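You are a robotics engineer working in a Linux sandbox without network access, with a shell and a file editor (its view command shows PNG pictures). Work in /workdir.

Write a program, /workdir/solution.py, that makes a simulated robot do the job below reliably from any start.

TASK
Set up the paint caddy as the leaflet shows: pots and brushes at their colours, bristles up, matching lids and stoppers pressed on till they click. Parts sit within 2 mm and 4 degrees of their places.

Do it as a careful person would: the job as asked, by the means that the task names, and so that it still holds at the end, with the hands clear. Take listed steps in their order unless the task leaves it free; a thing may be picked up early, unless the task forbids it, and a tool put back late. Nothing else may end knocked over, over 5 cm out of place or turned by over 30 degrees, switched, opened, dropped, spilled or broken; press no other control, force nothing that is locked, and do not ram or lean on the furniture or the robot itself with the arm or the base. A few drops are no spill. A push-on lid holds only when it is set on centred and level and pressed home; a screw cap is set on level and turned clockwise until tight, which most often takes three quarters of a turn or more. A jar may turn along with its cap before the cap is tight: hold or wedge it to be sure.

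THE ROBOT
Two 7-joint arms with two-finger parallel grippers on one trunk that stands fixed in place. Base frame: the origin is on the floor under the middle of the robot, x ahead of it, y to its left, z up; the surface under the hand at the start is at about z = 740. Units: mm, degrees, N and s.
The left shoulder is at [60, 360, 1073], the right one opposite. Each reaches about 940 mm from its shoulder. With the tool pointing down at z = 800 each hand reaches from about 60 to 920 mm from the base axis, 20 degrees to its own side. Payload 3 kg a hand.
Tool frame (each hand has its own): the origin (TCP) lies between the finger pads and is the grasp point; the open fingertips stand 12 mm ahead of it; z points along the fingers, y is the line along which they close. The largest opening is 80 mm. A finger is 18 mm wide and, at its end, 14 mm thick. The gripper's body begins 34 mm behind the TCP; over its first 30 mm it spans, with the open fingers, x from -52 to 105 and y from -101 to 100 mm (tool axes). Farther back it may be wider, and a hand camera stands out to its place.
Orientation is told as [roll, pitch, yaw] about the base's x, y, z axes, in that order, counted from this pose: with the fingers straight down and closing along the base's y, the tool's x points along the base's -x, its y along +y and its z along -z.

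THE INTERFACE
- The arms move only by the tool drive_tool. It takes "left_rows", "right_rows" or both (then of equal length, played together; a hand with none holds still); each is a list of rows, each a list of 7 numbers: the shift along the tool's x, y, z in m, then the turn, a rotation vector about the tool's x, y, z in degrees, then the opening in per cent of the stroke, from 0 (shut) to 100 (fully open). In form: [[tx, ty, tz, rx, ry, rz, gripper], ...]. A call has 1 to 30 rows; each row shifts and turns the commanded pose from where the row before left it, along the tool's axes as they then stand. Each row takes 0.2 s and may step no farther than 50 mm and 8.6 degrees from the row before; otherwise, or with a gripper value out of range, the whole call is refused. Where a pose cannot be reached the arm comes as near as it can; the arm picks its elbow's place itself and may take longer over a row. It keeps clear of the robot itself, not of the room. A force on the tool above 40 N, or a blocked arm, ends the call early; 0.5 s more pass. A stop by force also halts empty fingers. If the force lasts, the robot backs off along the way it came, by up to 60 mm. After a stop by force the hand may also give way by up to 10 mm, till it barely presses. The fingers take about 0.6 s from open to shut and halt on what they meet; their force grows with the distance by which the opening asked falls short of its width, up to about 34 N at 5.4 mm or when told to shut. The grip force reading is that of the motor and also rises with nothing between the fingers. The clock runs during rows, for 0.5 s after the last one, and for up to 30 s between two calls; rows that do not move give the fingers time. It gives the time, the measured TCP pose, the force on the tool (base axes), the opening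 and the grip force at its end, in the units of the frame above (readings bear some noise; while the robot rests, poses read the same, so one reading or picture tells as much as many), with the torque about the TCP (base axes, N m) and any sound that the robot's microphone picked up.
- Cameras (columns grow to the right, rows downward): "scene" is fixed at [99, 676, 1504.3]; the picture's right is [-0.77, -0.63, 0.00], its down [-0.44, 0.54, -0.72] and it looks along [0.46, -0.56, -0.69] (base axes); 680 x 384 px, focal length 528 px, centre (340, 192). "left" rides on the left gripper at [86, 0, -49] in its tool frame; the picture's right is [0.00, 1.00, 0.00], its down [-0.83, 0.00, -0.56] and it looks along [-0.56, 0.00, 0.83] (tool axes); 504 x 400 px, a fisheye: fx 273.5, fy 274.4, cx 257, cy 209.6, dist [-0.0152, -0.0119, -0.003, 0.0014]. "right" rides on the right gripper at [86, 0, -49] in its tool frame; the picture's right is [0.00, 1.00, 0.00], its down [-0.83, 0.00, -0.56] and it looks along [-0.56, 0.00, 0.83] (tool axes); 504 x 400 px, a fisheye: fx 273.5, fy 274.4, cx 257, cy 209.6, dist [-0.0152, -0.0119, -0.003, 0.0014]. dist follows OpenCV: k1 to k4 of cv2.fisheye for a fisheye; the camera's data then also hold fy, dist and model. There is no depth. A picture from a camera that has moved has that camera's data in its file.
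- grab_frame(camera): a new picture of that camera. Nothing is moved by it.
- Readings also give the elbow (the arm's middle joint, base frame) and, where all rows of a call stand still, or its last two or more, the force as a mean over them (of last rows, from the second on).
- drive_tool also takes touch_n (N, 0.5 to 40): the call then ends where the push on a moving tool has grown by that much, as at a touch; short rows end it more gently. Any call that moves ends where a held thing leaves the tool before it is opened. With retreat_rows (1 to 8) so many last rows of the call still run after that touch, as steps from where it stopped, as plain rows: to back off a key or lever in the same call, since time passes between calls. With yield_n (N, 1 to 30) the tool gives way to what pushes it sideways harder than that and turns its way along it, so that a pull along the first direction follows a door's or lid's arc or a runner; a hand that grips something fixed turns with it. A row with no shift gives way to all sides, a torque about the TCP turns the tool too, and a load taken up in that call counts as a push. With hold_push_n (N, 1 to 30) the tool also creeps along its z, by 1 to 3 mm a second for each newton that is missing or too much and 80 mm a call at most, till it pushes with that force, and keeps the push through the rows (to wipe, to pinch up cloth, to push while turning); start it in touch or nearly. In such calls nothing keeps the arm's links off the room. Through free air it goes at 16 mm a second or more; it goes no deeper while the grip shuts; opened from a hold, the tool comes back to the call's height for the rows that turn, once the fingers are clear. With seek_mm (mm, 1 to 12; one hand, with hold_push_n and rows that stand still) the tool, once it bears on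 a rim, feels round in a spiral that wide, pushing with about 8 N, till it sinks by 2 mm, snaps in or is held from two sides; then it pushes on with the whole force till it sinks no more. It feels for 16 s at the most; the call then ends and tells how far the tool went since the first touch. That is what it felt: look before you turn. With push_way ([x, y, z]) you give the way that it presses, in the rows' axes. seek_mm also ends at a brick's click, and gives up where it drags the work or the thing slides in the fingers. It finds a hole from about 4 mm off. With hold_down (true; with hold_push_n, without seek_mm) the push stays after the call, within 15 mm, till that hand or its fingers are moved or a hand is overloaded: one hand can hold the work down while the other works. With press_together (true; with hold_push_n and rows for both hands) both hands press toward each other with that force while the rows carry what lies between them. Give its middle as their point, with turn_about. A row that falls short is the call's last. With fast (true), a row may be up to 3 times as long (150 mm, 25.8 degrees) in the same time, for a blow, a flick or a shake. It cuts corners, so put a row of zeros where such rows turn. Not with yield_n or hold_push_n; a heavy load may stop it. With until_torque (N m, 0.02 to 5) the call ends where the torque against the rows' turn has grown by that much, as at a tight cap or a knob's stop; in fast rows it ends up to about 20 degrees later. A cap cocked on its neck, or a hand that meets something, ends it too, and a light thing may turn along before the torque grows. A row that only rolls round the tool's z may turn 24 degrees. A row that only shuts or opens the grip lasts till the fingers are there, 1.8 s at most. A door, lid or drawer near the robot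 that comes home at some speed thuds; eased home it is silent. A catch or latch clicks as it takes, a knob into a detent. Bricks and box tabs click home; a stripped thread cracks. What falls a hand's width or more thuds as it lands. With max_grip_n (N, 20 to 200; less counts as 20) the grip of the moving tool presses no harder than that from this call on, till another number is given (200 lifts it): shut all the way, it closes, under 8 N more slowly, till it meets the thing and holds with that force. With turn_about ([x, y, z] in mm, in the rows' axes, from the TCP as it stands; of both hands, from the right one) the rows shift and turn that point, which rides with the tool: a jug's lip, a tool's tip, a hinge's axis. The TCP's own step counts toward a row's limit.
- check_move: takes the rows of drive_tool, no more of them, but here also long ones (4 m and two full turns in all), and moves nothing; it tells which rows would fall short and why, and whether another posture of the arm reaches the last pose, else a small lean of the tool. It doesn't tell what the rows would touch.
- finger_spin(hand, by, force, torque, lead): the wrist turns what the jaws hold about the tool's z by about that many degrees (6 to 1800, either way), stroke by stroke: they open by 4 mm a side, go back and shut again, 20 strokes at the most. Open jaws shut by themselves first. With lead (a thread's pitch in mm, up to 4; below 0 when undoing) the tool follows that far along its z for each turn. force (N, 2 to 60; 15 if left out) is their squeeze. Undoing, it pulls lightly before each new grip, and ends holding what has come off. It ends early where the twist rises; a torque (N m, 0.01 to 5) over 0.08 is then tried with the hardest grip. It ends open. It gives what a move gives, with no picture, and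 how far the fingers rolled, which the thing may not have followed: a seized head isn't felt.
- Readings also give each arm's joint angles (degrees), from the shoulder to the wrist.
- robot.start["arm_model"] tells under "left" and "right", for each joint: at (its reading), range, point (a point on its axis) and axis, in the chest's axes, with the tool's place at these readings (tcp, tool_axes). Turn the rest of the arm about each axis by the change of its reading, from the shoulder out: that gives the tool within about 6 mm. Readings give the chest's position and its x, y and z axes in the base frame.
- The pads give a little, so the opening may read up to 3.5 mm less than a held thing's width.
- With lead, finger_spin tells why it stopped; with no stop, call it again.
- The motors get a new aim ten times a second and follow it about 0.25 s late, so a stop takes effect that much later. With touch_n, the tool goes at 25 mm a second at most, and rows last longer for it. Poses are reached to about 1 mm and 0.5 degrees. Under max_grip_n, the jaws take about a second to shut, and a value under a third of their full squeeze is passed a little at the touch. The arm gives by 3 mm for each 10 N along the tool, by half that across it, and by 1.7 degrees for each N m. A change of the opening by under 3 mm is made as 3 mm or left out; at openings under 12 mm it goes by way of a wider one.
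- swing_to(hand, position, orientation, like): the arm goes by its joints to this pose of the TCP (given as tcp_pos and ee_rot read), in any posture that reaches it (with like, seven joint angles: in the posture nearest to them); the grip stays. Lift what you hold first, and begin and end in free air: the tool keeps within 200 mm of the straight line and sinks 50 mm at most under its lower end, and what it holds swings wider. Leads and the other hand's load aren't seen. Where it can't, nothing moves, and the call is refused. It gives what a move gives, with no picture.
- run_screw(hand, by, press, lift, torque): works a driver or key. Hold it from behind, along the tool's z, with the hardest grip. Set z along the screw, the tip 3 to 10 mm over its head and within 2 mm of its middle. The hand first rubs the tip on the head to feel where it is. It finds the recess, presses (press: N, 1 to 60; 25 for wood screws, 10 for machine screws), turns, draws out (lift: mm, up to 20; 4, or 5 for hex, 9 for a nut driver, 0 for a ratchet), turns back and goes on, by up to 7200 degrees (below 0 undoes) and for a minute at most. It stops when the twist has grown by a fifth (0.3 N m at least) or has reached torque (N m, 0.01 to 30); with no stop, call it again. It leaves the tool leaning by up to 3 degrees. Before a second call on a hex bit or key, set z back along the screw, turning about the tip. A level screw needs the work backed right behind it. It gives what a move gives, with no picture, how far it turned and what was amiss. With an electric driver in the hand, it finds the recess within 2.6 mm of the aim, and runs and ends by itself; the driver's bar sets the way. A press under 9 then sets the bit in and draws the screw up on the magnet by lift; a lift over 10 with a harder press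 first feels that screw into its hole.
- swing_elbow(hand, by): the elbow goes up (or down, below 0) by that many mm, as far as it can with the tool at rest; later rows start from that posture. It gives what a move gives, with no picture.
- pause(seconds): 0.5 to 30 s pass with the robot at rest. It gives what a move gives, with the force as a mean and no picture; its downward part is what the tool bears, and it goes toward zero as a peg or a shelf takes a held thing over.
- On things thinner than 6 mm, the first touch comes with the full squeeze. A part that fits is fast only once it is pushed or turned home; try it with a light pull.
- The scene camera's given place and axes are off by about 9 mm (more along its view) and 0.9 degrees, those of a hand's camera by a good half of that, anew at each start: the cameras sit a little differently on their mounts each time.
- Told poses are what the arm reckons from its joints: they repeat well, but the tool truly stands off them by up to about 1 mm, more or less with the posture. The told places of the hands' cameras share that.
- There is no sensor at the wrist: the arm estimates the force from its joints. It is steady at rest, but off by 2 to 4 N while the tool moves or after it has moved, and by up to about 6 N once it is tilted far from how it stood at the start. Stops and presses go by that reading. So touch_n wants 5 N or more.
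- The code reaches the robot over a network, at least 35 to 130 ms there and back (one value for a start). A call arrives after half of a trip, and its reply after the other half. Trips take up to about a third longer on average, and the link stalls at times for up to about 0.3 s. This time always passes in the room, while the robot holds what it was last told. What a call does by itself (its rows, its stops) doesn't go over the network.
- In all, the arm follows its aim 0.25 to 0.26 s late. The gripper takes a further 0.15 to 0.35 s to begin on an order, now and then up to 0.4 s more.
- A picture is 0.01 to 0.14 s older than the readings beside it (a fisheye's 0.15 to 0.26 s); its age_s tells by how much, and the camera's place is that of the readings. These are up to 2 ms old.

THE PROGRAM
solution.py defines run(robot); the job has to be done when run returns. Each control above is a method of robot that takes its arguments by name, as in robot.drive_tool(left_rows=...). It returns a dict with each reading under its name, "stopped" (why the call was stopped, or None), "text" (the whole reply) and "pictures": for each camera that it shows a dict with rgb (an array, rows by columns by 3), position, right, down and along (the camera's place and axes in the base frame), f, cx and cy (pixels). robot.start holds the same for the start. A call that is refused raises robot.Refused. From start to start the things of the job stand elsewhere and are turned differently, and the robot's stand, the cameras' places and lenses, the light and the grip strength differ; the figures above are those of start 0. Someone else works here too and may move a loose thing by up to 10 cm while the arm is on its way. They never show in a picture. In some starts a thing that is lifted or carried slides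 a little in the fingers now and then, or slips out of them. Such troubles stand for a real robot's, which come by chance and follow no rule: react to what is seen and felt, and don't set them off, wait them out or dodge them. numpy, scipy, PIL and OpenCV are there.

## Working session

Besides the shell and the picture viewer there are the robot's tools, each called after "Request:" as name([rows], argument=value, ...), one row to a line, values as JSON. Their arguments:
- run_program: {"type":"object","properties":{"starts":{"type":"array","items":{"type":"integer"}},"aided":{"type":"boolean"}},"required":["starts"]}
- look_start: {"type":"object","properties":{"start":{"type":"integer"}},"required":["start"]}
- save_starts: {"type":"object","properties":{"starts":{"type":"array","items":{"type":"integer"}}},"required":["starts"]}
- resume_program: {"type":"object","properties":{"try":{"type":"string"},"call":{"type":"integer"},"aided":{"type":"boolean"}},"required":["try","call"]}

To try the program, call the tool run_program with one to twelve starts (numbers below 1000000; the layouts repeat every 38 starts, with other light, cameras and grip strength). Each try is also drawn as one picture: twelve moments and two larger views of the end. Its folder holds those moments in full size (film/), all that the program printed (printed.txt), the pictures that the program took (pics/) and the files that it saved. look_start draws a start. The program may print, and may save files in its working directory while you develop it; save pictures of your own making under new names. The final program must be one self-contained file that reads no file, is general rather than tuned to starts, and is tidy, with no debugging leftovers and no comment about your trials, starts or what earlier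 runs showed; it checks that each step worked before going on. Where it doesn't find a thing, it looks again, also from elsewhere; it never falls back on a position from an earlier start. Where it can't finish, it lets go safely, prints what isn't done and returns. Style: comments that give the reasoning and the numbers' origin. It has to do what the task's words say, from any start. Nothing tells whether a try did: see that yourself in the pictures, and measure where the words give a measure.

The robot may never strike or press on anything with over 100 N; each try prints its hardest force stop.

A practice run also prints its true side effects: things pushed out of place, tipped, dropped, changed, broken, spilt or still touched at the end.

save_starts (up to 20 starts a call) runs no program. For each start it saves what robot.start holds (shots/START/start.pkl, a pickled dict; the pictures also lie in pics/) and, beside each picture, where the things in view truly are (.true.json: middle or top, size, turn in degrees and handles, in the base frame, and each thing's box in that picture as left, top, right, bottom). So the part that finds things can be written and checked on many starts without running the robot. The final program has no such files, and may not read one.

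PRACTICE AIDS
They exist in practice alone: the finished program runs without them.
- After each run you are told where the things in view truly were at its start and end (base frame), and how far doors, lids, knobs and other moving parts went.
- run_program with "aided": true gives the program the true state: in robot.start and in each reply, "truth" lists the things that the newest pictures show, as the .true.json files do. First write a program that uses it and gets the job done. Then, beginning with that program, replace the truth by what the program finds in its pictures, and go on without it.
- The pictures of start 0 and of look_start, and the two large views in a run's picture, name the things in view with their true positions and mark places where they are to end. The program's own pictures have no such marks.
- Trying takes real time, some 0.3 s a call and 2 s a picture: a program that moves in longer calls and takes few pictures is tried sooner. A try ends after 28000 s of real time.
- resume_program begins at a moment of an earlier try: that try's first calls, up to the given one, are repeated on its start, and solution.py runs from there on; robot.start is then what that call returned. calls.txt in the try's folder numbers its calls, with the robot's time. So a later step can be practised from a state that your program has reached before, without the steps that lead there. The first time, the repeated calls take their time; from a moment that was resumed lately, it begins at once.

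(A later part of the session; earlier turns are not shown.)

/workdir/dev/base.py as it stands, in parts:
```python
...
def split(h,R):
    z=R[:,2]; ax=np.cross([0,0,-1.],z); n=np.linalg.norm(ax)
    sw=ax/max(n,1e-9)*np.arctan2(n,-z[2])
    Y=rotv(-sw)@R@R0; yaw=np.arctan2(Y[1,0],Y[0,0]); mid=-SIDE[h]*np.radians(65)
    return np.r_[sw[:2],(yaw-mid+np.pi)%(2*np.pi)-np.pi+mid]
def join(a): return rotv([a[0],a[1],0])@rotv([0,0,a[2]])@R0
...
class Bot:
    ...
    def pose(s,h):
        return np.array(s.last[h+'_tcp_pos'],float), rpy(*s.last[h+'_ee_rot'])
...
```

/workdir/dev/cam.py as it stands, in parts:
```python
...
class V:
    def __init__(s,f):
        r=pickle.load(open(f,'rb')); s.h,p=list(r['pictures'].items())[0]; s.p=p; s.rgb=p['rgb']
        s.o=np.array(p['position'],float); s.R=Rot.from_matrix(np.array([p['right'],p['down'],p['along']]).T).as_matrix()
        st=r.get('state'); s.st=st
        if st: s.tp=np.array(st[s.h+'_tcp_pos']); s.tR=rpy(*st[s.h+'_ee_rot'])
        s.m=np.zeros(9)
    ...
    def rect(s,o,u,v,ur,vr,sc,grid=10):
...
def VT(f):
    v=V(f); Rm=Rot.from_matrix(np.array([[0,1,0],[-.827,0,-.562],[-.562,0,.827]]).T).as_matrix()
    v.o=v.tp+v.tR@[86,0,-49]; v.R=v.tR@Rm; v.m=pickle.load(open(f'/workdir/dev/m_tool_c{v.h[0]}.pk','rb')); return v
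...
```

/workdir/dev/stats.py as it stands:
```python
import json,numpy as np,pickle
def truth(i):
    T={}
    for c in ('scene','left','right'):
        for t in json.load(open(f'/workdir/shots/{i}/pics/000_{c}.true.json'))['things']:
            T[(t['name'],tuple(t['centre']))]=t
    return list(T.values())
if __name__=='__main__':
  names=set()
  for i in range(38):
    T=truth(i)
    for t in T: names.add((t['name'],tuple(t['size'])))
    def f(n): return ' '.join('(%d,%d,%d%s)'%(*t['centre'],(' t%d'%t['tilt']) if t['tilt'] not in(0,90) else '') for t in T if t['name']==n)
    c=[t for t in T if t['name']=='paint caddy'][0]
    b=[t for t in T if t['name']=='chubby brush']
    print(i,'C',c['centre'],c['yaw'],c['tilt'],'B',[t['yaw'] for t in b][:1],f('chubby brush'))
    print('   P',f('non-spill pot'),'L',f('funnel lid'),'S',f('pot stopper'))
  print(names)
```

View /workdir/v/a.png

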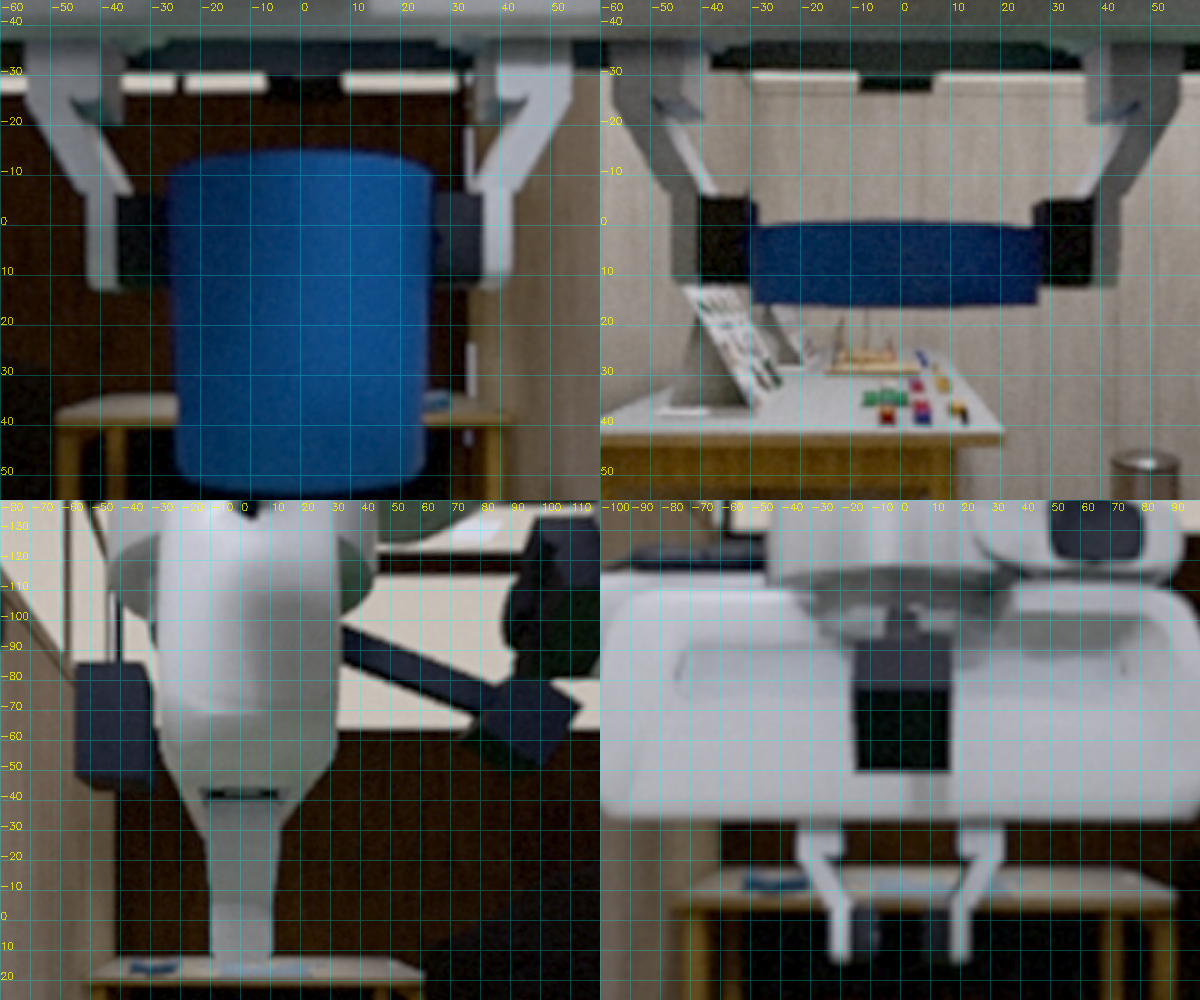

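View /workdir/v/b.png

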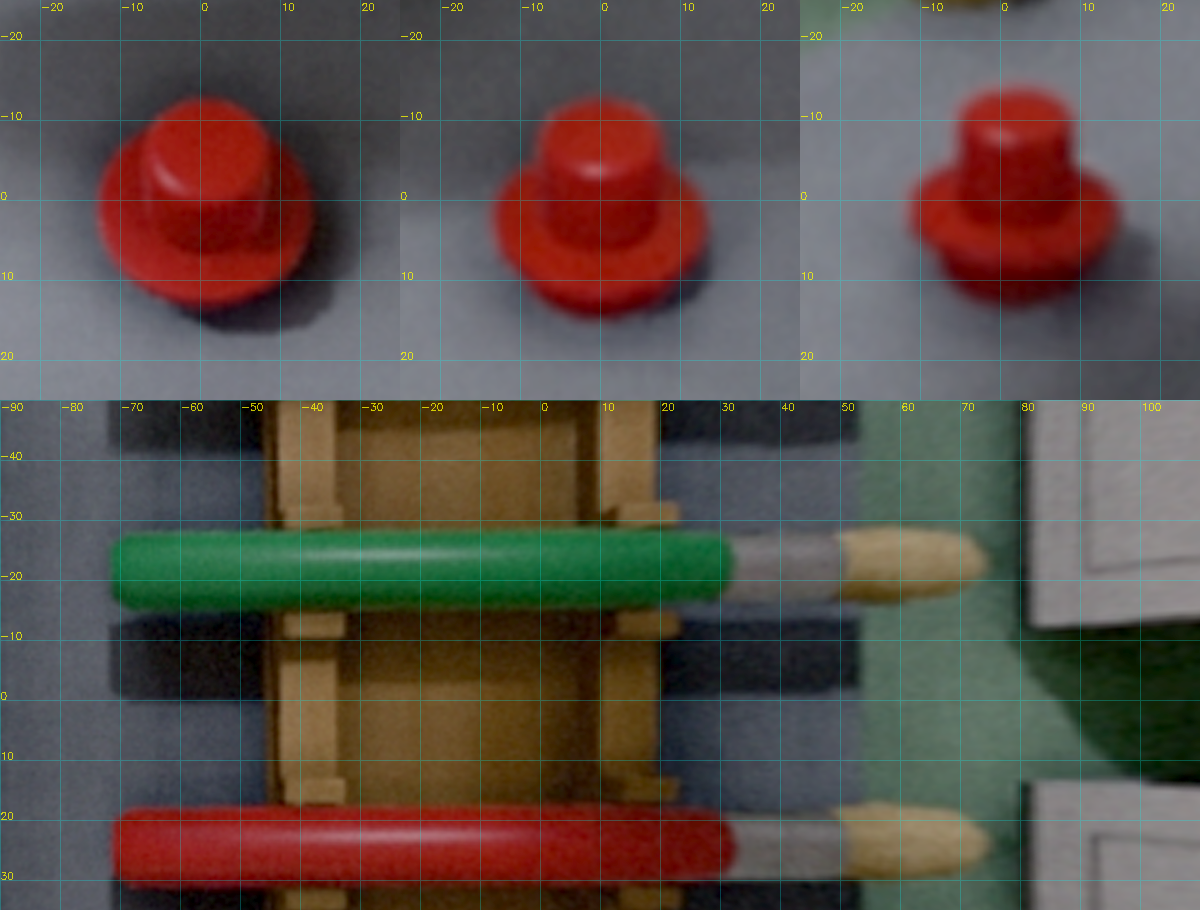

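```bash
cd /workdir; cat > dev/t5.py <<'E'
from cam import *
import json,glob
from stats import truth
np.set_printoptions(suppress=True,precision=2,linewidth=170)
def hsv(rgb): return cv2.cvtColor(cv2.GaussianBlur(rgb.astype('f4'),(0,0),.8)/255,cv2.COLOR_RGB2HSV)
def tab(rgb):
    H=hsv(rgb); m=(H[...,0]>80)&(H[...,0]<175)&(H[...,1]>.1)&(H[...,1]<.5)&(H[...,2]>.15)
    c=np.median(rgb[m],0); return c/c[1],c[1],m.mean()
for f in sorted(glob.glob('/workdir/runs/008_start1/*.pkl'))[::2]:
    v=V(f); print(f.split('/')[-1],v.h,*tab(v.rgb))
T=[]
for i in range(38):
    s=pickle.load(open(f'/workdir/shots/{i}/start.pkl','rb'))
    for h in('left','right'): T.append(tab(s['pictures'][h]['rgb'])[0])
T=np.array(T); print('table',T.mean(0),T.std(0),T.min(0),T.max(0))
D7='/workdir/runs/007_start1/';D='/workdir/runs/008_start1/'
ims=[VT(D+n+'.pkl').rect([0,0,740],[0,1,0],[1,0,0],(-480,640),(250,900),1,50) for n in ['cl2']]
v=VT(D7+'h0.pkl'); ims.append(cv2.resize(v.rect([0,535,0],[1,0,0],[0,0,-1],(760,1100),(-1060,-720),1.5,20),None,fx=1,fy=1))
ims[1]=cv2.copyMakeBorder(ims[1],0,650-ims[1].shape[0],0,0,0)
cv2.imwrite('/workdir/v/a.png',np.hstack(ims))
E
python3 dev/t5.py
```

```text
cl0.pkl left [0.79 1.   0.84] 92.0 0.35574900793650793
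cl2.pkl left [0.8  1.   0.85] 97.0 0.40140376984126985
cl4.pkl left [0.79 1.   0.83] 95.0 0.25949900793650793
cr0.pkl right [0.79 1.   0.85] 107.0 0.3831894841269841
cr2.pkl right [0.79 1.   0.83] 100.0 0.41946428571428573
cr4.pkl right [0.77 1.   0.82] 87.0 0.24862599206349206
lid_own.pkl right [0.79 1.   0.84] 109.0 0.3113293650793651
lid_under.pkl left [0.82 1.   0.88] 120.0 0.16734126984126985
lidhover1.pkl right [0.77 1.   0.81] 96.0 0.31182539682539684
pot_own.pkl left [0.76 1.   0.8 ] 76.0 0.2817509920634921
pot_under.pkl right [0.77 1.   0.77] 64.0 0.16600198412698414
pothover1.pkl left [0.8  1.   0.84] 94.0 0.3053670634920635
potin0.pkl left [0.8  1.   0.85] 103.0 0.34439484126984127
potin2.pkl left [0.8  1.   0.84] 96.0 0.34028273809523807
table [0.81 1.   0.81] [0.03 0.   0.04] [0.71 1.   0.61] [0.88 1.   0.9 ]
```

View /workdir/v/a.png

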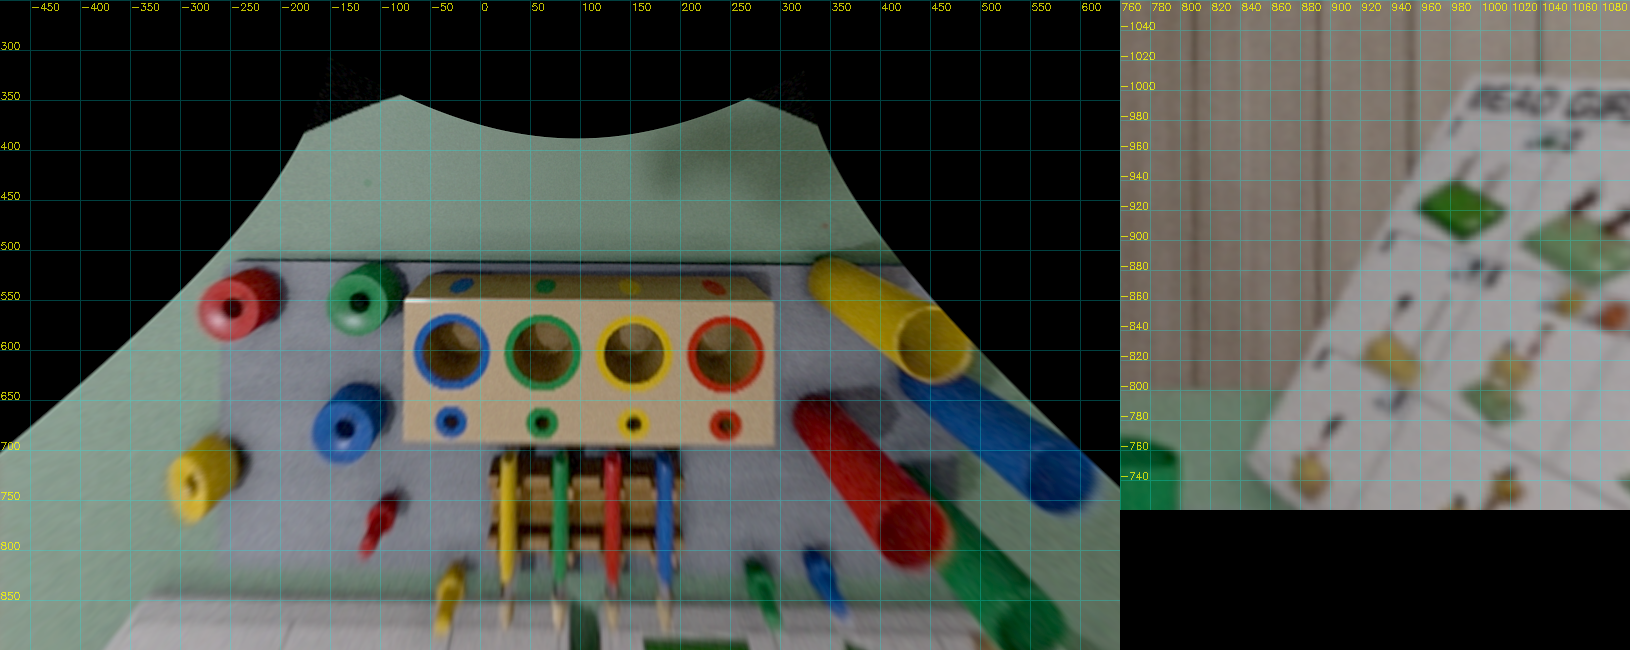

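```bash
mkdir -p /workdir/src; cd /workdir; cat > src/a_geometry.py <<'E'
"""Set up the paint caddy in the leaflet's order: pots, lids, stoppers, brushes.

Outline
  1. Find the caddy by its coloured rings and use it as a target to calibrate both hand cameras.
  2. Find each part by fitting its outline, and map the bare table and the leaflets' foot line.
  3. For each part: look again, grip it, pass it to the other hand if it has to be turned or is out of
     reach, measure how it sits in the fingers, feel it into its place, and check it there by sight.
Units are mm, N and radians unless a name says degrees; places are in the base frame.
"""
import itertools

import cv2
import numpy as np
from scipy.spatial.transform import Rotation

HANDS = ("left", "right")
OTHER = {"left": "right", "right": "left"}
SIDE = {"left": 1, "right": -1}
COLOURS = ("blue", "green", "yellow", "red")      # order of the rings along the caddy, as in the leaflet
KINDS = ("pot", "lid", "stopper", "brush")        # steps 2 to 5 of the leaflet
UP = np.array([0.0, 0.0, 1.0])
TABLE_Z = 740.0                                   # from the robot's description
MAT_Z = TABLE_Z + 6.0                             # the work mat is 6 mm thick

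# Parts as stacks of cones (radius below, radius above, from, to), the foot at 0; measured in side views.
PROFILES = {
    "pot": [(23.0, 24.05, 0, 1.5), (24.05, 26.0, 1.5, 58)],
    "lid": [(28.7, 28.7, 0, 15)],
    "stopper": [(9.7, 9.7, 0, 8), (13.3, 13.3, 8, 10.5), (7.3, 7.3, 10.5, 24)],
    "brush": [(5.0, 6.4, 0, 2), (6.4, 6.4, 2, 102), (5.6, 5.6, 102, 121), (6.2, 5.0, 121, 143)],
}
HANDLE_CONES = 2            # only the brush's handle is coloured; ferrule and bristles follow
# The caddy's frame: origin in the middle of its top, y along the row of holes; measured in pictures.
CADDY_SIZE = (120.0, 310.0, 30.0)
HOLE_PITCH = 76.0
POT_HOLE = (-16.0, 25.1, 32.0)                    # x, radius of the hole, outer radius of its ring
BRUSH_HOLE = (42.1, 6.5, 13.4)
# Height of each part's foot over the caddy's top when it is home; felt by putting the parts in.
SEAT = {"pot": -22.0, "lid": 24.3, "stopper": 28.0, "brush": -22.0}
LEAFLET_SLOPE = np.radians(60)                    # the leaflets' easels, measured in a side view


class Trouble(Exception):
    """A step did not work; the caller looks again and tries anew."""


# ---------------------------------------------------------------------------------------------- geometry

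def unit(v):
    return v / np.maximum(np.linalg.norm(v, axis=-1, keepdims=True), 1e-12)


def turn(rotvec):
    return Rotation.from_rotvec(rotvec).as_matrix()


def degrees_between(a, b):
    return np.degrees(np.arccos(np.clip(unit(a) @ unit(b), -1, 1)))


def swing(a, b):
    """Rotation vector of the least turn that takes direction a to direction b."""
    axis = np.cross(a, b)
    if np.linalg.norm(axis) < 1e-9 and a @ b < 0:
        axis = np.cross(a, [0.6, 0.8, 0.0] if abs(a[2]) > 0.5 else UP) * 1e-9
    return unit(axis * 1e6) * np.arctan2(np.linalg.norm(axis), a @ b)


class Pose:
    """A place p and three axes, the columns of R."""

    def __init__(self, p=(0, 0, 0), R=np.eye(3)):
        self.p, self.R = np.array(p, float), np.array(R, float)

    @staticmethod
    def along(p, axis):
        return Pose(p, turn(swing(UP, unit(np.asarray(axis, float)))))

    @property
    def z(self):
        return self.R[:, 2]

    def __matmul__(self, other):
        return Pose(self.place(other.p), self.R @ other.R)

    def inverse(self):
        return Pose(-self.p @ self.R, self.R.T)

    def place(self, points):
        return np.asarray(points) @ self.R.T + self.p

    def local(self, points):
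        return (np.asarray(points) - self.p) @ self.R

    def moved(self, shift):
        return Pose(self.p + shift, self.R)

    def nudged(self, shift, rotvec, pivot):
        R = turn(rotvec)
        return Pose(pivot + R @ (self.p - pivot) + shift, R @ self.R)

    def spun(self, angle):
        return Pose(self.p, self.R @ turn([0, 0, angle]))

    def degrees_to(self, other):
        return np.degrees(np.arccos(np.clip((np.trace(self.R.T @ other.R) - 1) / 2, -1, 1)))


def circle(radius, spacing):
    """Unit vectors round z, so many that they lie `spacing` apart at that radius."""
    a = np.linspace(0, 2 * np.pi, max(12, int(2 * np.pi * radius / spacing)), endpoint=False)
    return np.stack([np.cos(a), np.sin(a), 0 * a], 1)


class Turned:
    """A solid of revolution about its pose's z."""

    def __init__(self, cones, pose, colour=None):
        self.cones, self.pose, self.colour = cones, pose, colour
        self.length = cones[-1][3]
        self.radius = max(max(c[:2]) for c in cones)
        self.extent = np.hypot(self.radius, self.length / 2)

    @property
    def middle(self):
        return self.pose.p + self.pose.z * self.length / 2

    def gap(self, points):
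        """Distance of each point from the solid, below zero inside it."""
        q = self.pose.local(points)
        rho, h = np.hypot(q[..., 0], q[..., 1]), q[..., 2]
        best = np.inf
        for r0, r1, h0, h1 in self.cones:
            out, over = rho - np.interp(h, (h0, h1), (r0, r1)), np.maximum(h0 - h, h - h1)
            best = np.minimum(best, np.hypot(out.clip(0), over.clip(0)) + np.maximum(out, over).clip(None, 0))
        return best

    def depth(self, eye, rays, grow=0.0, cones=None):
        """Roughly how far each ray runs till it meets the solid; inf for a miss."""
        e, d = self.pose.local(eye), rays @ self.pose.R
        rise = np.where(np.abs(d[..., 2]) < 1e-9, 1e-9, d[..., 2])
        flat = np.maximum(d[..., 0] ** 2 + d[..., 1] ** 2, 1e-12)
        nearest = -(d[..., :2] @ e[:2]) / flat
        miss2 = e[:2] @ e[:2] - flat * nearest ** 2
        best = np.full(rise.shape, np.inf)
        for r0, r1, h0, h1 in cones or self.cones:
            ta, tb = (h0 - grow - e[2]) / rise, (h1 + grow - e[2]) / rise
            t0, t1 = np.minimum(ta, tb), np.maximum(ta, tb)
            for t in (t0, t1, np.clip(nearest, t0, t1)):
                r = np.interp(e[2] + t * rise, (h0, h1), (r0, r1)) + grow
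                hit = (miss2 + flat * (t - nearest) ** 2 < r * r) & (t > 0)
                entry = np.maximum(t0, nearest - np.sqrt(np.maximum(r * r - miss2, 0) / flat))
                best = np.where(hit, np.minimum(best, entry), best)
        return best

    def skin(self, spacing=5.0):
        rings = [circle(r, spacing) * r + h * UP for r0, r1, h0, h1 in self.cones
                 for r, h in np.linspace((r0, h0), (r1, h1), int((h1 - h0) / spacing) + 2)]
        return np.vstack(rings)


class Part(Turned):
    def __init__(self, kind, colour, pose=None):
        super().__init__(PROFILES[kind], pose, colour)
        self.kind = kind
        self.painted = self.cones[:HANDLE_CONES] if kind == "brush" else self.cones
        self.hand = None        # the hand that holds it
        self.hold = None        # its pose in that hand's tool frame
        self.home = False       # put in its place

    def __str__(self):
        return f"{self.colour} {self.kind}"

    def at(self, pose):
        return Part(self.kind, self.colour, pose)

    def outline(self, eye):
        """Points on the edge of the coloured silhouette, their outward normals, and the colour's index."""
        e = self.pose.local(eye)
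        points, normals = [], []
        for cone in self.painted:
            r0, r1, h0, h1 = cone
            limit = r0 + (r1 - r0) / (h1 - h0) * (e[2] - h0)        # the cone's radius at the eye's height
            ring = circle(r1, 1.5)
            facing = ring @ e > limit
            P, T = [], []
            for r, h, cap_facing in ((r0, h0, e[2] < h0), (r1, h1, e[2] > h1)):
                rim = ring[facing != cap_facing]
                P.append(rim * r + h * UP)
                T.append(np.cross(UP, rim))
            if abs(limit) < np.hypot(*e[:2]) and h1 - h0 > 4:
                for sign in (1, -1):
                    a = np.arctan2(e[1], e[0]) + sign * np.arccos(limit / np.hypot(*e[:2]))
                    out = np.array([np.cos(a), np.sin(a), 0])
                    line = np.linspace(out * r0 + h0 * UP, out * r1 + h1 * UP, int((h1 - h0) / 1.5) + 2)[1:-1]
                    P.append(line)
                    T.append(np.tile(line[-1] - line[0], (len(line), 1)))
            P, T = np.vstack(P), np.vstack(T)
            n = unit(np.cross(T, P - e))
            n *= np.sign(np.sum(n * (P - (h0 + h1) / 2 * UP), 1))[:, None]
            # Keep what has no more of the part just outside it.
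            free = np.isinf(self.depth(eye, unit(P + 0.6 * n - e) @ self.pose.R.T))
            points.append(P[free])
            normals.append(n[free])
        points = np.vstack(points)
        return self.pose.place(points), np.vstack(normals) @ self.pose.R.T, \
            np.full(len(points), COLOURS.index(self.colour))


class Boxes:
    """A solid made of boxes, each (x0, x1, y0, y1, z0, z1) in its pose's frame."""
    colour = None

    def __init__(self, boxes, pose):
        boxes = np.array(boxes, float)
        self.low, self.high, self.pose = boxes[:, 0::2], boxes[:, 1::2], pose
        self.extent = np.linalg.norm(self.high.max(0) - self.low.min(0)) / 2

    @property
    def middle(self):
        return self.pose.place((self.high.max(0) + self.low.min(0)) / 2)

    def gap(self, points):
        q = self.pose.local(points)[..., None, :]
        d = np.maximum(self.low - q, q - self.high)
        return (np.linalg.norm(d.clip(0), axis=-1) + d.max(-1).clip(None, 0)).min(-1)

    def depth(self, eye, rays, grow=0.0):
        e, d = self.pose.local(eye), rays @ self.pose.R
        d = np.where(np.abs(d) < 1e-9, 1e-9, d)
        best = np.full(d.shape[:-1], np.inf)
        for low, high in zip(self.low - grow, self.high + grow):
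            ta, tb = (low - e) / d, (high - e) / d
            t0, t1 = np.minimum(ta, tb).max(-1), np.maximum(ta, tb).min(-1)
            best = np.where((t0 < t1) & (t0 > 0), np.minimum(best, t0), best)
        return best

    def skin(self, spacing):
        faces = []
        for low, high in zip(self.low, self.high):
            axes = [np.linspace(a, b, int(np.ceil((b - a) / spacing)) + 1) for a, b in zip(low, high)]
            grid = np.stack(np.meshgrid(*axes, indexing="ij"), -1).reshape(-1, 3)
            faces.append(grid[((grid == low) | (grid == high)).any(1)])
        return np.vstack(faces)


class Caddy(Boxes):
    def __init__(self, pose):
        x, y, z = CADDY_SIZE
        super().__init__([(-x / 2, x / 2, -y / 2, y / 2, -z, 0)], pose)

    @staticmethod
    def hole(colour, spec):
        return np.array([spec[0], (COLOURS.index(colour) - 1.5) * HOLE_PITCH, 0.0])

    def seat(self, part):
        """The pose of that part when it is home."""
        spec = BRUSH_HOLE if part.kind == "brush" else POT_HOLE
        return self.pose @ Pose(self.hole(part.colour, spec) + SEAT[part.kind] * UP)

    def rings(self):
        return [Turned([(spec[2], spec[2], 0, 0.1)], self.pose @ Pose(self.hole(colour, spec)), colour)
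                for colour in COLOURS for spec in (POT_HOLE, BRUSH_HOLE)]

    def outline(self, eye):
        """Both edges of each ring; the normals point away from the paint."""
        points, normals, paints = [], [], []
        for colour, spec in itertools.product(COLOURS, (POT_HOLE, BRUSH_HOLE)):
            for radius, sign in ((spec[1], -1), (spec[2], 1)):
                out = circle(radius, 2.5)
                P = self.pose.place(self.hole(colour, spec) + radius * out)
                out = out @ self.pose.R.T
                n = unit(np.cross(np.cross(self.pose.z, out), P - eye))
                points.append(P)
                normals.append(n * sign * np.sign(np.sum(n * out, 1))[:, None])
                paints.append(np.full(len(P), COLOURS.index(colour)))
        return np.vstack(points), np.vstack(normals), np.concatenate(paints)


# The hand in its tool frame, from the robot's description and side views of it.
FINGERTIP = 12.0            # the fingertips stand this far ahead of the TCP
PAD_MIDDLE = 3.0            # the pads run from -5.5 to 12
HAND_BODY = [(-13, 13, -101, 101, -46, -34), (-22, 22, -102, 102, -100, -46), (-32, 32, -45, 45, -107, -52),
             (-52, -22, -18, 18, -87, -45)]
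CAMERA_BODY = [(66, 90, -16, 16, -80, -50), (86, 108, -16, 16, -88, -44), (30, 70, -7, 7, -102, -68)]
WRIST_BODY = [(-45, 45, -45, 45, -290, -107), (-75, 75, -75, 75, -145, -110)]
CAMERA_MOUNT = Pose((86, 0, -49), Rotation.from_matrix(
    np.array([[0, 1, 0], [-0.827, 0, -0.562], [-0.562, 0, 0.827]]).T).as_matrix())


def finger_boxes(opening):
    """Each finger: the pad with its steel, the slanting shank, and the root."""
    w = opening / 2
    spans = ((9, w, w + 15, -6, FINGERTIP), (9.5, w + 8, w + 22, -16, -6), (11, w + 10, w + 28, -34, -16))
    return [(-x, x, *sorted((s * y0, s * y1)), z0, z1) for x, y0, y1, z0, z1 in spans for s in (1, -1)]
E
cat > src/b_vision.py <<'E'


# ------------------------------------------------------------------------------------------------ vision

def sample(image, uv):
    uv = np.asarray(uv, np.float32)
    flat = uv.reshape(-1, 2)
    rows = -(-len(flat) // 1000)                    # cv2.remap wants a map of modest width
    grid = np.resize(flat, (rows, 1000, 2))
    out = cv2.remap(image, grid, None, cv2.INTER_LINEAR, borderMode=cv2.BORDER_CONSTANT)
    return out.reshape(rows * 1000, -1)[:len(flat)].reshape(uv.shape[:-1] + image.shape[2:])


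class Camera:
    """A hand's fisheye camera: its mount, colour balance and the ray of each pixel."""

    def __init__(self, picture):
        self.mount = CAMERA_MOUNT
        self.focal = np.array([picture["f"], picture["fy"]])
        self.centre = np.array([picture["cx"], picture["cy"]])
        self.dist = np.array(picture["dist"])
        rows, columns = picture["rgb"].shape[:2]
        d = (np.stack(np.meshgrid(np.arange(columns), np.arange(rows)), -1) - self.centre) / self.focal
        angles = np.linspace(0, 1.4, 500)
        theta = np.interp(np.linalg.norm(d, axis=-1), self.bent(angles), angles)[..., None]
        self.rays = np.concatenate([unit(d) * np.sin(theta), np.cos(theta)], -1)
        # The lens leaves the corners black, and the picture's border is no edge of a thing.
        lit = (picture["rgb"].max(-1) > 12) | (theta[..., 0] < 0.85)
        self.usable = cv2.erode(np.pad(lit, 1).astype(np.uint8), np.ones((11, 11)))[1:-1, 1:-1].astype(np.float32)
        self.balance = self.white_balance(picture["rgb"])

    def bent(self, theta):
        return theta * (1 + sum(k * theta ** (2 * i + 2) for i, k in enumerate(self.dist)))

    @staticmethod
    def white_balance(rgb):
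        """Gains that give the lit table its mean colour over many cameras (red and blue 0.81 of green)."""
        r, g, b = np.moveaxis(cv2.blur(rgb.astype(np.float32), (5, 5)), -1, 0)
        table = (g > 40) & (r > 0.6 * g) & (r < 0.93 * g) & (b > 0.6 * g) & (b < 0.95 * g)
        if table.mean() < 0.03:
            return np.ones(3, np.float32)
        table &= g >= np.median(g[table])
        return np.float32([0.81 / np.median(r[table] / g[table]), 1, 0.81 / np.median(b[table] / g[table])])


class View:
    """One picture, with the hand's pose at that time and the solids of the robot that may hide things."""

    def __init__(self, camera, rgb, tool, robot_solids):
        self.camera, self.tool, self.robot_solids = camera, tool, robot_solids
        self.rgb = cv2.GaussianBlur(rgb.astype(np.float32) * camera.balance, (0, 0), 0.7)
        r, g, b = np.moveaxis(cv2.GaussianBlur(self.rgb, (0, 0), 0.7), -1, 0)
        # How much each pixel looks like each paint: about 0.6 on the paint, 0.3 under glare, and 0 on the
        # grey mat, the pale green table and the wood. The 10 keeps the grain of dark pixels down.
        self.paint = [np.clip(x, 0, 0.6).astype(np.float32) for x in (
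            np.minimum(b - r, 3 * (b - g)) / (b + 10) - 0.15,
            1.4 * (np.minimum(g - r, 2 * (g - b)) / (g + 10) - 0.26),
            1.4 * (g - b - np.maximum(1.3 * (r - g), 3 * (g - r))) / (r + 10),
            (r - g - np.abs(g - b)) / (r + 10))]

    @property
    def eye(self):
        return self.tool @ self.camera.mount

    def pixels(self, points):
        q = self.eye.local(points)
        theta = np.arctan2(np.linalg.norm(q[..., :2], axis=-1), q[..., 2]).clip(0, 1.4)
        return unit(q[..., :2]) * self.camera.bent(theta)[..., None] * self.camera.focal + self.camera.centre

    def sees(self, points, solids=()):
        """Which points lie in the picture with neither the robot nor one of these solids before them."""
        eye = self.eye.p
        rays, far = unit(points - eye), np.linalg.norm(points - eye, axis=-1)
        seen = sample(self.camera.usable, self.pixels(points)) > 0.9
        for solid in self.robot_solids:
            seen &= solid.depth(eye, rays, 1.5) > far + 3       # the dark pads give no edge close behind it
        for solid in solids:
            seen &= solid.depth(eye, rays, 1.0 if solid.colour else 0.0) > far - 1.5
        return seen

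    def edges(self, points, normals, paints, span):
        """How far along each normal (mm) the paint ends, whether it was found, and the pixels per mm."""
        start = self.pixels(points)
        way = self.pixels(points + normals) - start
        scale = np.linalg.norm(way, axis=1)
        reach = np.maximum(span * scale, 1.5)
        half = int(min(reach.max(), 40) * 2) + 8
        steps = np.arange(-half, half + 1) * 0.5
        uv = start[:, None] + steps[:, None] * unit(way)[:, None]
        like = np.zeros(uv.shape[:2], np.float32)
        for k in np.unique(paints):
            like[paints == k] = sample(self.paint[k], uv[paints == k])
        means = cv2.blur(like, (5, 1))
        drop = np.roll(means, 4, 1) - np.roll(means, -4, 1)
        allowed = (np.abs(steps) <= reach[:, None]) & (np.abs(steps) <= (half - 8) * 0.5)
        at = np.where(allowed, drop * (1 - 0.3 * np.abs(steps) / reach[:, None]), -1).argmax(1)
        row = np.arange(len(at))[:, None]
        # The ratio above leans toward the darker side of an edge, so the plain colour step places it.
        window = at[:, None] + np.arange(-7, 8)
        rgb = sample(self.rgb, uv[row, window])
        contrast = rgb[:, :3].mean(1) - rgb[:, -3:].mean(1)
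        slope = np.einsum("nsc,nc->ns", rgb[:, :-2] - rgb[:, 2:], unit(contrast))
        weight = (slope - 0.4 * slope.max(1, keepdims=True)).clip(0) + 1e-9
        found = (weight * steps[window[:, 1:-1]]).sum(1) / weight.sum(1)
        good = (drop[row[:, 0], at] > 0.09) & (np.linalg.norm(contrast, axis=1) > 8)
        return found / scale, good, scale


def fit(thing, views, others, spans, spread, axes=np.eye(3), calibrate=False):
    """Move `thing` till its outline lies on the edges in the views; returns the share of it that does.

    spans: how far (mm) edges are sought, round by round. spread: how far off the first guess may be, three
    shifts (mm) and three turns (degrees) in `axes`. With `calibrate` the cameras' mounts are fitted too.
    """
    cameras = list({id(v.camera): v.camera for v in views}.values()) if calibrate else []
    # Each of several views may be off by itself, as the told tool pose is: 0.3 mm and 0.06 degrees.
    wobble = [0.3] * 3 + [np.radians(0.06)] * 3 if len(views) > 1 else [1e-3] * 3 + [1e-6] * 3
    sigma = np.r_[spread[:3], np.radians(spread[3:]), ([8] * 3 + [0.02] * 3) * len(cameras), wobble * len(views)]
    first_view = 6 + 6 * len(cameras)
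    total = np.zeros(len(sigma))
    agree = 0.0
    for span in spans:
        pivot = thing.middle
        blocks, offsets, expected = [], [], 0
        for i, view in enumerate(views):
            eye = view.eye
            P, n, paints = thing.outline(eye.p)
            keep = view.sees(P, others) if len(P) else np.zeros(0, bool)
            for other in others:            # before something of its own colour a part has no edge
                if other.colour and isinstance(thing, Part) and other.colour == thing.colour:
                    keep &= np.isinf(other.depth(eye.p, unit(P - eye.p), 2.0))
            if not keep.any():
                continue
            expected += keep.sum()
            offset, good, scale = view.edges(P[keep], n[keep], paints[keep], span)
            P, n, offset, scale = P[keep][good], n[keep][good], offset[good], scale[good]
            J = np.zeros((len(P), len(sigma)))
            J[:, :6] = np.hstack([n @ axes, np.cross(P - pivot, n) @ axes])
            of_camera = -np.hstack([n @ eye.R, np.cross(P - eye.p, n) @ eye.R])
            J[:, first_view + 6 * i:first_view + 6 * i + 6] = of_camera
            if calibrate:
                k = 6 + 6 * cameras.index(view.camera)
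                J[:, k:k + 6] = of_camera
            blocks.append(J * scale[:, None])
            offsets.append(offset * scale)
        if sum(map(len, offsets)) < 12:
            return 0.0
        J, offset = np.vstack(blocks) * sigma, np.concatenate(offsets)          # in pixels
        step = np.zeros(len(sigma))
        for width in np.geomspace(max(np.percentile(np.abs(offset), 75), 0.7), 0.7, 8):
            # Neighbouring points err alike, so each counts as if its error were a whole pixel.
            w = 1 / (1 + ((offset - J @ step) / width) ** 2) ** 2 * (0.7 / width) ** 2
            step = np.linalg.solve((J.T * w) @ J + np.eye(len(sigma)), (J.T * w) @ offset - total)
        agree = np.sum(np.abs(offset - J @ step) < 1.0) / expected
        total[:first_view] += step[:first_view]
        step *= sigma
        thing.pose = thing.pose.nudged(axes @ step[:3], axes @ step[3:6], pivot)
        for k, camera in enumerate(cameras, 1):
            camera.mount = camera.mount @ Pose(step[6 * k:6 * k + 3], turn(step[6 * k + 3:6 * k + 6]))
    return agree


def plan_grid(cell):
    """Points (x, y, 0) that cover all of the table within the arms' reach."""
    x, y = np.meshgrid(np.arange(200, 1050, cell), np.arange(-750, 850, cell), indexing="ij")
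    return np.stack([x, y, 0 * x], -1).astype(float)


def search_caddy(view, top_z):
    """The best match (score, pose) of the eight rings in a view, with the caddy's top at about top_z."""
    cell = 3.0
    grid = plan_grid(cell)
    uv = view.pixels(grid + top_z * UP)
    seen = sample(view.camera.usable, uv)
    rho = np.hypot(*np.mgrid[-15:16, -15:16]) * cell
    maps = []
    for (k, colour), spec in itertools.product(enumerate(COLOURS), (POT_HOLE, BRUSH_HOLE)):
        ring, around = (rho > spec[1]) & (rho < spec[2]), (rho > spec[2] + 3) & (rho < spec[2] + 10)
        kernel = (ring / ring.sum() - around / around.sum()).astype(np.float32)
        response = cv2.filter2D(sample(view.paint[k], uv).clip(0, 0.3) / 0.3 * seen, -1, kernel)
        maps.append((Caddy.hole(colour, spec), cv2.dilate(response, np.ones((3, 3))) * 0.7 + response * 0.3))
    best = (-np.inf, None)
    for yaw in np.radians(np.arange(0, 360, 2.5)):
        R = turn(yaw * UP)
        score = sum(np.roll(m, -np.rint((R @ hole)[:2] / cell).astype(int), (0, 1)) for hole, m in maps) / len(maps)
        at = np.unravel_index(score.argmax(), score.shape)
        if score[at] > best[0]:
            best = (score[at], Pose(grid[at] + top_z * UP, R))
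    return best
E
cat > dev/off.py <<'E'
import pickle,glob,sys,time,json
exec(''.join(open(f).read() for f in sorted(glob.glob('/workdir/src/[a-d]_*.py'))))
np.set_printoptions(suppress=True,precision=2,linewidth=170)
R0=np.diag([-1.,1,-1])
def tp(st,h): return Pose(st[h+'_tcp_pos'],Rotation.from_euler('xyz',st[h+'_ee_rot'],degrees=True).as_matrix()@R0)
def mkview(cam,pic,st,h): return View(cam,pic['rgb'],tp(st,h),[Boxes(finger_boxes(st[k+'_width'])+HAND_BODY,tp(st,k)) for k in HANDS])
def old(cams,f):
    r=pickle.load(open(f,'rb')); h,p=list(r['pictures'].items())[0]; return mkview(cams[h],p,r['state'],h)
def cams_of(i):
    s=pickle.load(open(f'/workdir/shots/{i}/start.pkl','rb')); return {h:Camera(s['pictures'][h]) for h in HANDS},s
def draw(view,things,others=(),sc=2,crop=None):
    im=cv2.resize(np.ascontiguousarray((255*(view.rgb.clip(0,255)/255)**.8)[...,::-1]).astype('u1'),None,fx=sc,fy=sc,interpolation=cv2.INTER_CUBIC)
    for t in things:
        P,n,k=t.outline(view.eye.p)
        if not len(P): continue
        s=view.sees(P,[o for o in others if o is not t]); off,g,scl=view.edges(P,n,k,1.0)
        for u,a,b,o in zip(view.pixels(P),s,g,off*scl):
            cv2.circle(im,tuple(np.rint((u+.5)*sc-.5).astype(int).tolist()),1 if sc>1.5 else 0,(255,255,255) if a and b and abs(o)<1 else (255,0,255) if a else (90,90,0),-1)
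    if crop:
        u=np.rint(view.pixels(things[0].middle)*sc).astype(int); im=cv2.getRectSubPix(im,(crop,crop),(float(u[0]),float(u[1])))
    return im
def mont(ims,cols,name='a'):
    H=max(i.shape[0] for i in ims);W=max(i.shape[1] for i in ims)
    ims=[cv2.copyMakeBorder(i,0,H-i.shape[0],0,W-i.shape[1],0) for i in ims]
    while len(ims)%cols: ims.append(np.zeros_like(ims[0]))
    cv2.imwrite(f'/workdir/v/{name}.png',np.vstack([np.hstack(ims[i:i+cols]) for i in range(0,len(ims),cols)]))
def paintim(v):
    im=np.zeros(v.rgb.shape,'f4')
    for p,c in zip(v.paint,[(255,80,0),(0,255,0),(0,255,255),(0,0,255)]): im+=p[...,None]/.6*np.float32(c)
    return im.clip(0,255).astype('u1')
E
cat > dev/t6.py <<'E'
exec(open('/workdir/dev/off.py').read())
from stats import truth
ims=[]
for i in range(38):
    cams,s=cams_of(i); c=[t for t in truth(i) if t['name']=='paint caddy'][0]; o=[]
    for h in HANDS:
        v=mkview(cams[h],s['pictures'][h],s,h); t=time.time()
        sc,p=search_caddy(v,776); yaw=np.degrees(np.arctan2(p.R[1,0],p.R[0,0]))
        o.append('%.2f d=%3.0f yaw %4.0f'%(sc,np.linalg.norm(p.p[:2]-c['centre'][:2]),(yaw-90-c['yaw']+180)%360-180))
        if i in(2,3,5,13,27,29) and h=='left': ims.append(paintim(v))
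    print(i,o,end='\n' if i%2 else '  ')
print(time.time()-t)
cams,s=cams_of(1); D='/workdir/runs/008_start1/'
vs=[old(cams,D+f'c{h}{k}.pkl') for h in 'lr' for k in range(6)]
cad=Caddy(search_caddy(vs[0],776)[1]); print(cad.pose.p)
for sp in ([8,8,6],[4,3],[2,1.5,1]):
    t=time.time(); print(fit(cad,vs,[],sp,[20,20,5,3,3,5],calibrate=True),cad.pose.p,np.degrees(Rotation.from_matrix(cad.pose.R).as_rotvec()),time.time()-t)
    for h in HANDS: m=CAMERA_MOUNT.inverse()@cams[h].mount; print(h,m.p,np.degrees(Rotation.from_matrix(m.R).as_rotvec()))
pickle.dump({h:(cams[h].mount.p,cams[h].mount.R) for h in HANDS},open('/workdir/dev/mounts1.pk','wb'))
ims+=[paintim(old(cams,D+n+'.pkl')) for n in ('pothover1','lidon0','cl5')]
mont(ims,3)
E
python3 dev/t6.py
```

```text
0 ['0.43 d=  5 yaw   -1', '0.73 d=  1 yaw   -1']  1 ['0.47 d=  8 yaw    0', '0.28 d=  8 yaw   -2']
2 ['0.55 d=  6 yaw   -1', '0.55 d= 16 yaw   -1']  3 ['0.55 d=  6 yaw    0', '0.43 d=  9 yaw    0']
4 ['0.53 d=  3 yaw    0', '0.61 d= 13 yaw    0']  5 ['0.77 d=  3 yaw    0', '0.37 d= 13 yaw    0']
6 ['0.25 d= 14 yaw    0', '0.40 d=  8 yaw    0']  7 ['0.84 d=  2 yaw    0', '0.43 d=  2 yaw    0']
8 ['0.80 d=  5 yaw    0', '0.70 d=  4 yaw    0']  9 ['0.58 d=  5 yaw   -1', '0.24 d=216 yaw   84']
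10 ['0.65 d= 10 yaw    0', '0.55 d=  8 yaw    0']  11 ['0.65 d=  2 yaw    1', '0.67 d= 10 yaw    1']
12 ['0.72 d=  6 yaw    0', '0.67 d=  7 yaw    0']  13 ['0.49 d= 14 yaw   -1', '0.70 d=  3 yaw   -1']
14 ['0.73 d=  3 yaw   -1', '0.48 d= 10 yaw   -1']  15 ['0.42 d=  9 yaw   -1', '0.63 d=  6 yaw    2']
16 ['0.27 d= 11 yaw   -1', '0.45 d=  1 yaw    2']  17 ['0.57 d=  6 yaw   -0', '0.69 d=  4 yaw   -0']
18 ['0.73 d=  9 yaw   -2', '0.45 d=  4 yaw    0']  19 ['0.77 d=  8 yaw    0', '0.35 d=  4 yaw    0']
20 ['0.61 d=  8 yaw    0', '0.37 d=  7 yaw    0']  21 ['0.74 d=  7 yaw    1', '0.52 d=  9 yaw    1']
22 ['0.41 d=  4 yaw    0', '0.31 d=  9 yaw    3']  23 ['0.42 d= 14 yaw    0', '0.57 d=  6 yaw    0']
24 ['0.57 d= 10 yaw   -2', '0.39 d= 17 yaw    1']  25 ['0.36 d= 11 yaw    0', '0.44 d=  3 yaw    0']
26 ['0.56 d=  6 yaw   -1', '0.62 d=  1 yaw    2']  27 ['0.65 d=  1 yaw    0', '0.44 d= 15 yaw    0']
28 ['0.65 d=  9 yaw   -1', '0.41 d=  9 yaw   -1']  29 ['0.56 d=  5 yaw    1', '0.44 d=  6 yaw    1']
30 ['0.69 d=  2 yaw    0', '0.71 d=  5 yaw    0']  31 ['0.57 d=  5 yaw   -0', '0.71 d=  9 yaw   -0']
32 ['0.28 d=  4 yaw   -2', '0.30 d=  5 yaw    1']  33 ['0.71 d=  6 yaw    0', '0.48 d=  6 yaw    0']
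34 ['0.52 d=  1 yaw    0', '0.51 d= 10 yaw    0']  35 ['0.70 d=  6 yaw   -1', '0.40 d=  4 yaw   -1']
36 ['0.68 d=  6 yaw    0', '0.46 d=  4 yaw    0']  37 ['0.62 d=  4 yaw    0', '0.72 d=  5 yaw    0']
0.17196917533874512
[587. 102. 776.]
0.9625530963559132 [580.09 104.94 775.87] [-0.01  0.02 -0.04] 0.3828589916229248
left [ 2.18 -3.16  0.16] [ 0.47 -0.09  0.13]
right [ -2.68  -0.39 -10.61] [ 0.   -0.11 -0.03]
0.9624413145539906 [580.09 104.94 775.88] [-0.01  0.03 -0.03] 0.22789645195007324
left [ 2.18 -3.13  0.14] [ 0.47 -0.09  0.12]
right [ -2.68  -0.37 -10.63] [ 0.01 -0.11 -0.04]
0.9609881511289962 [580.08 104.94 775.87] [-0.01  0.03 -0.03] 0.31512928009033203
left [ 2.18 -3.11  0.15] [ 0.48 -0.09  0.12]
right [ -2.68  -0.35 -10.61] [ 0.01 -0.11 -0.04]
```

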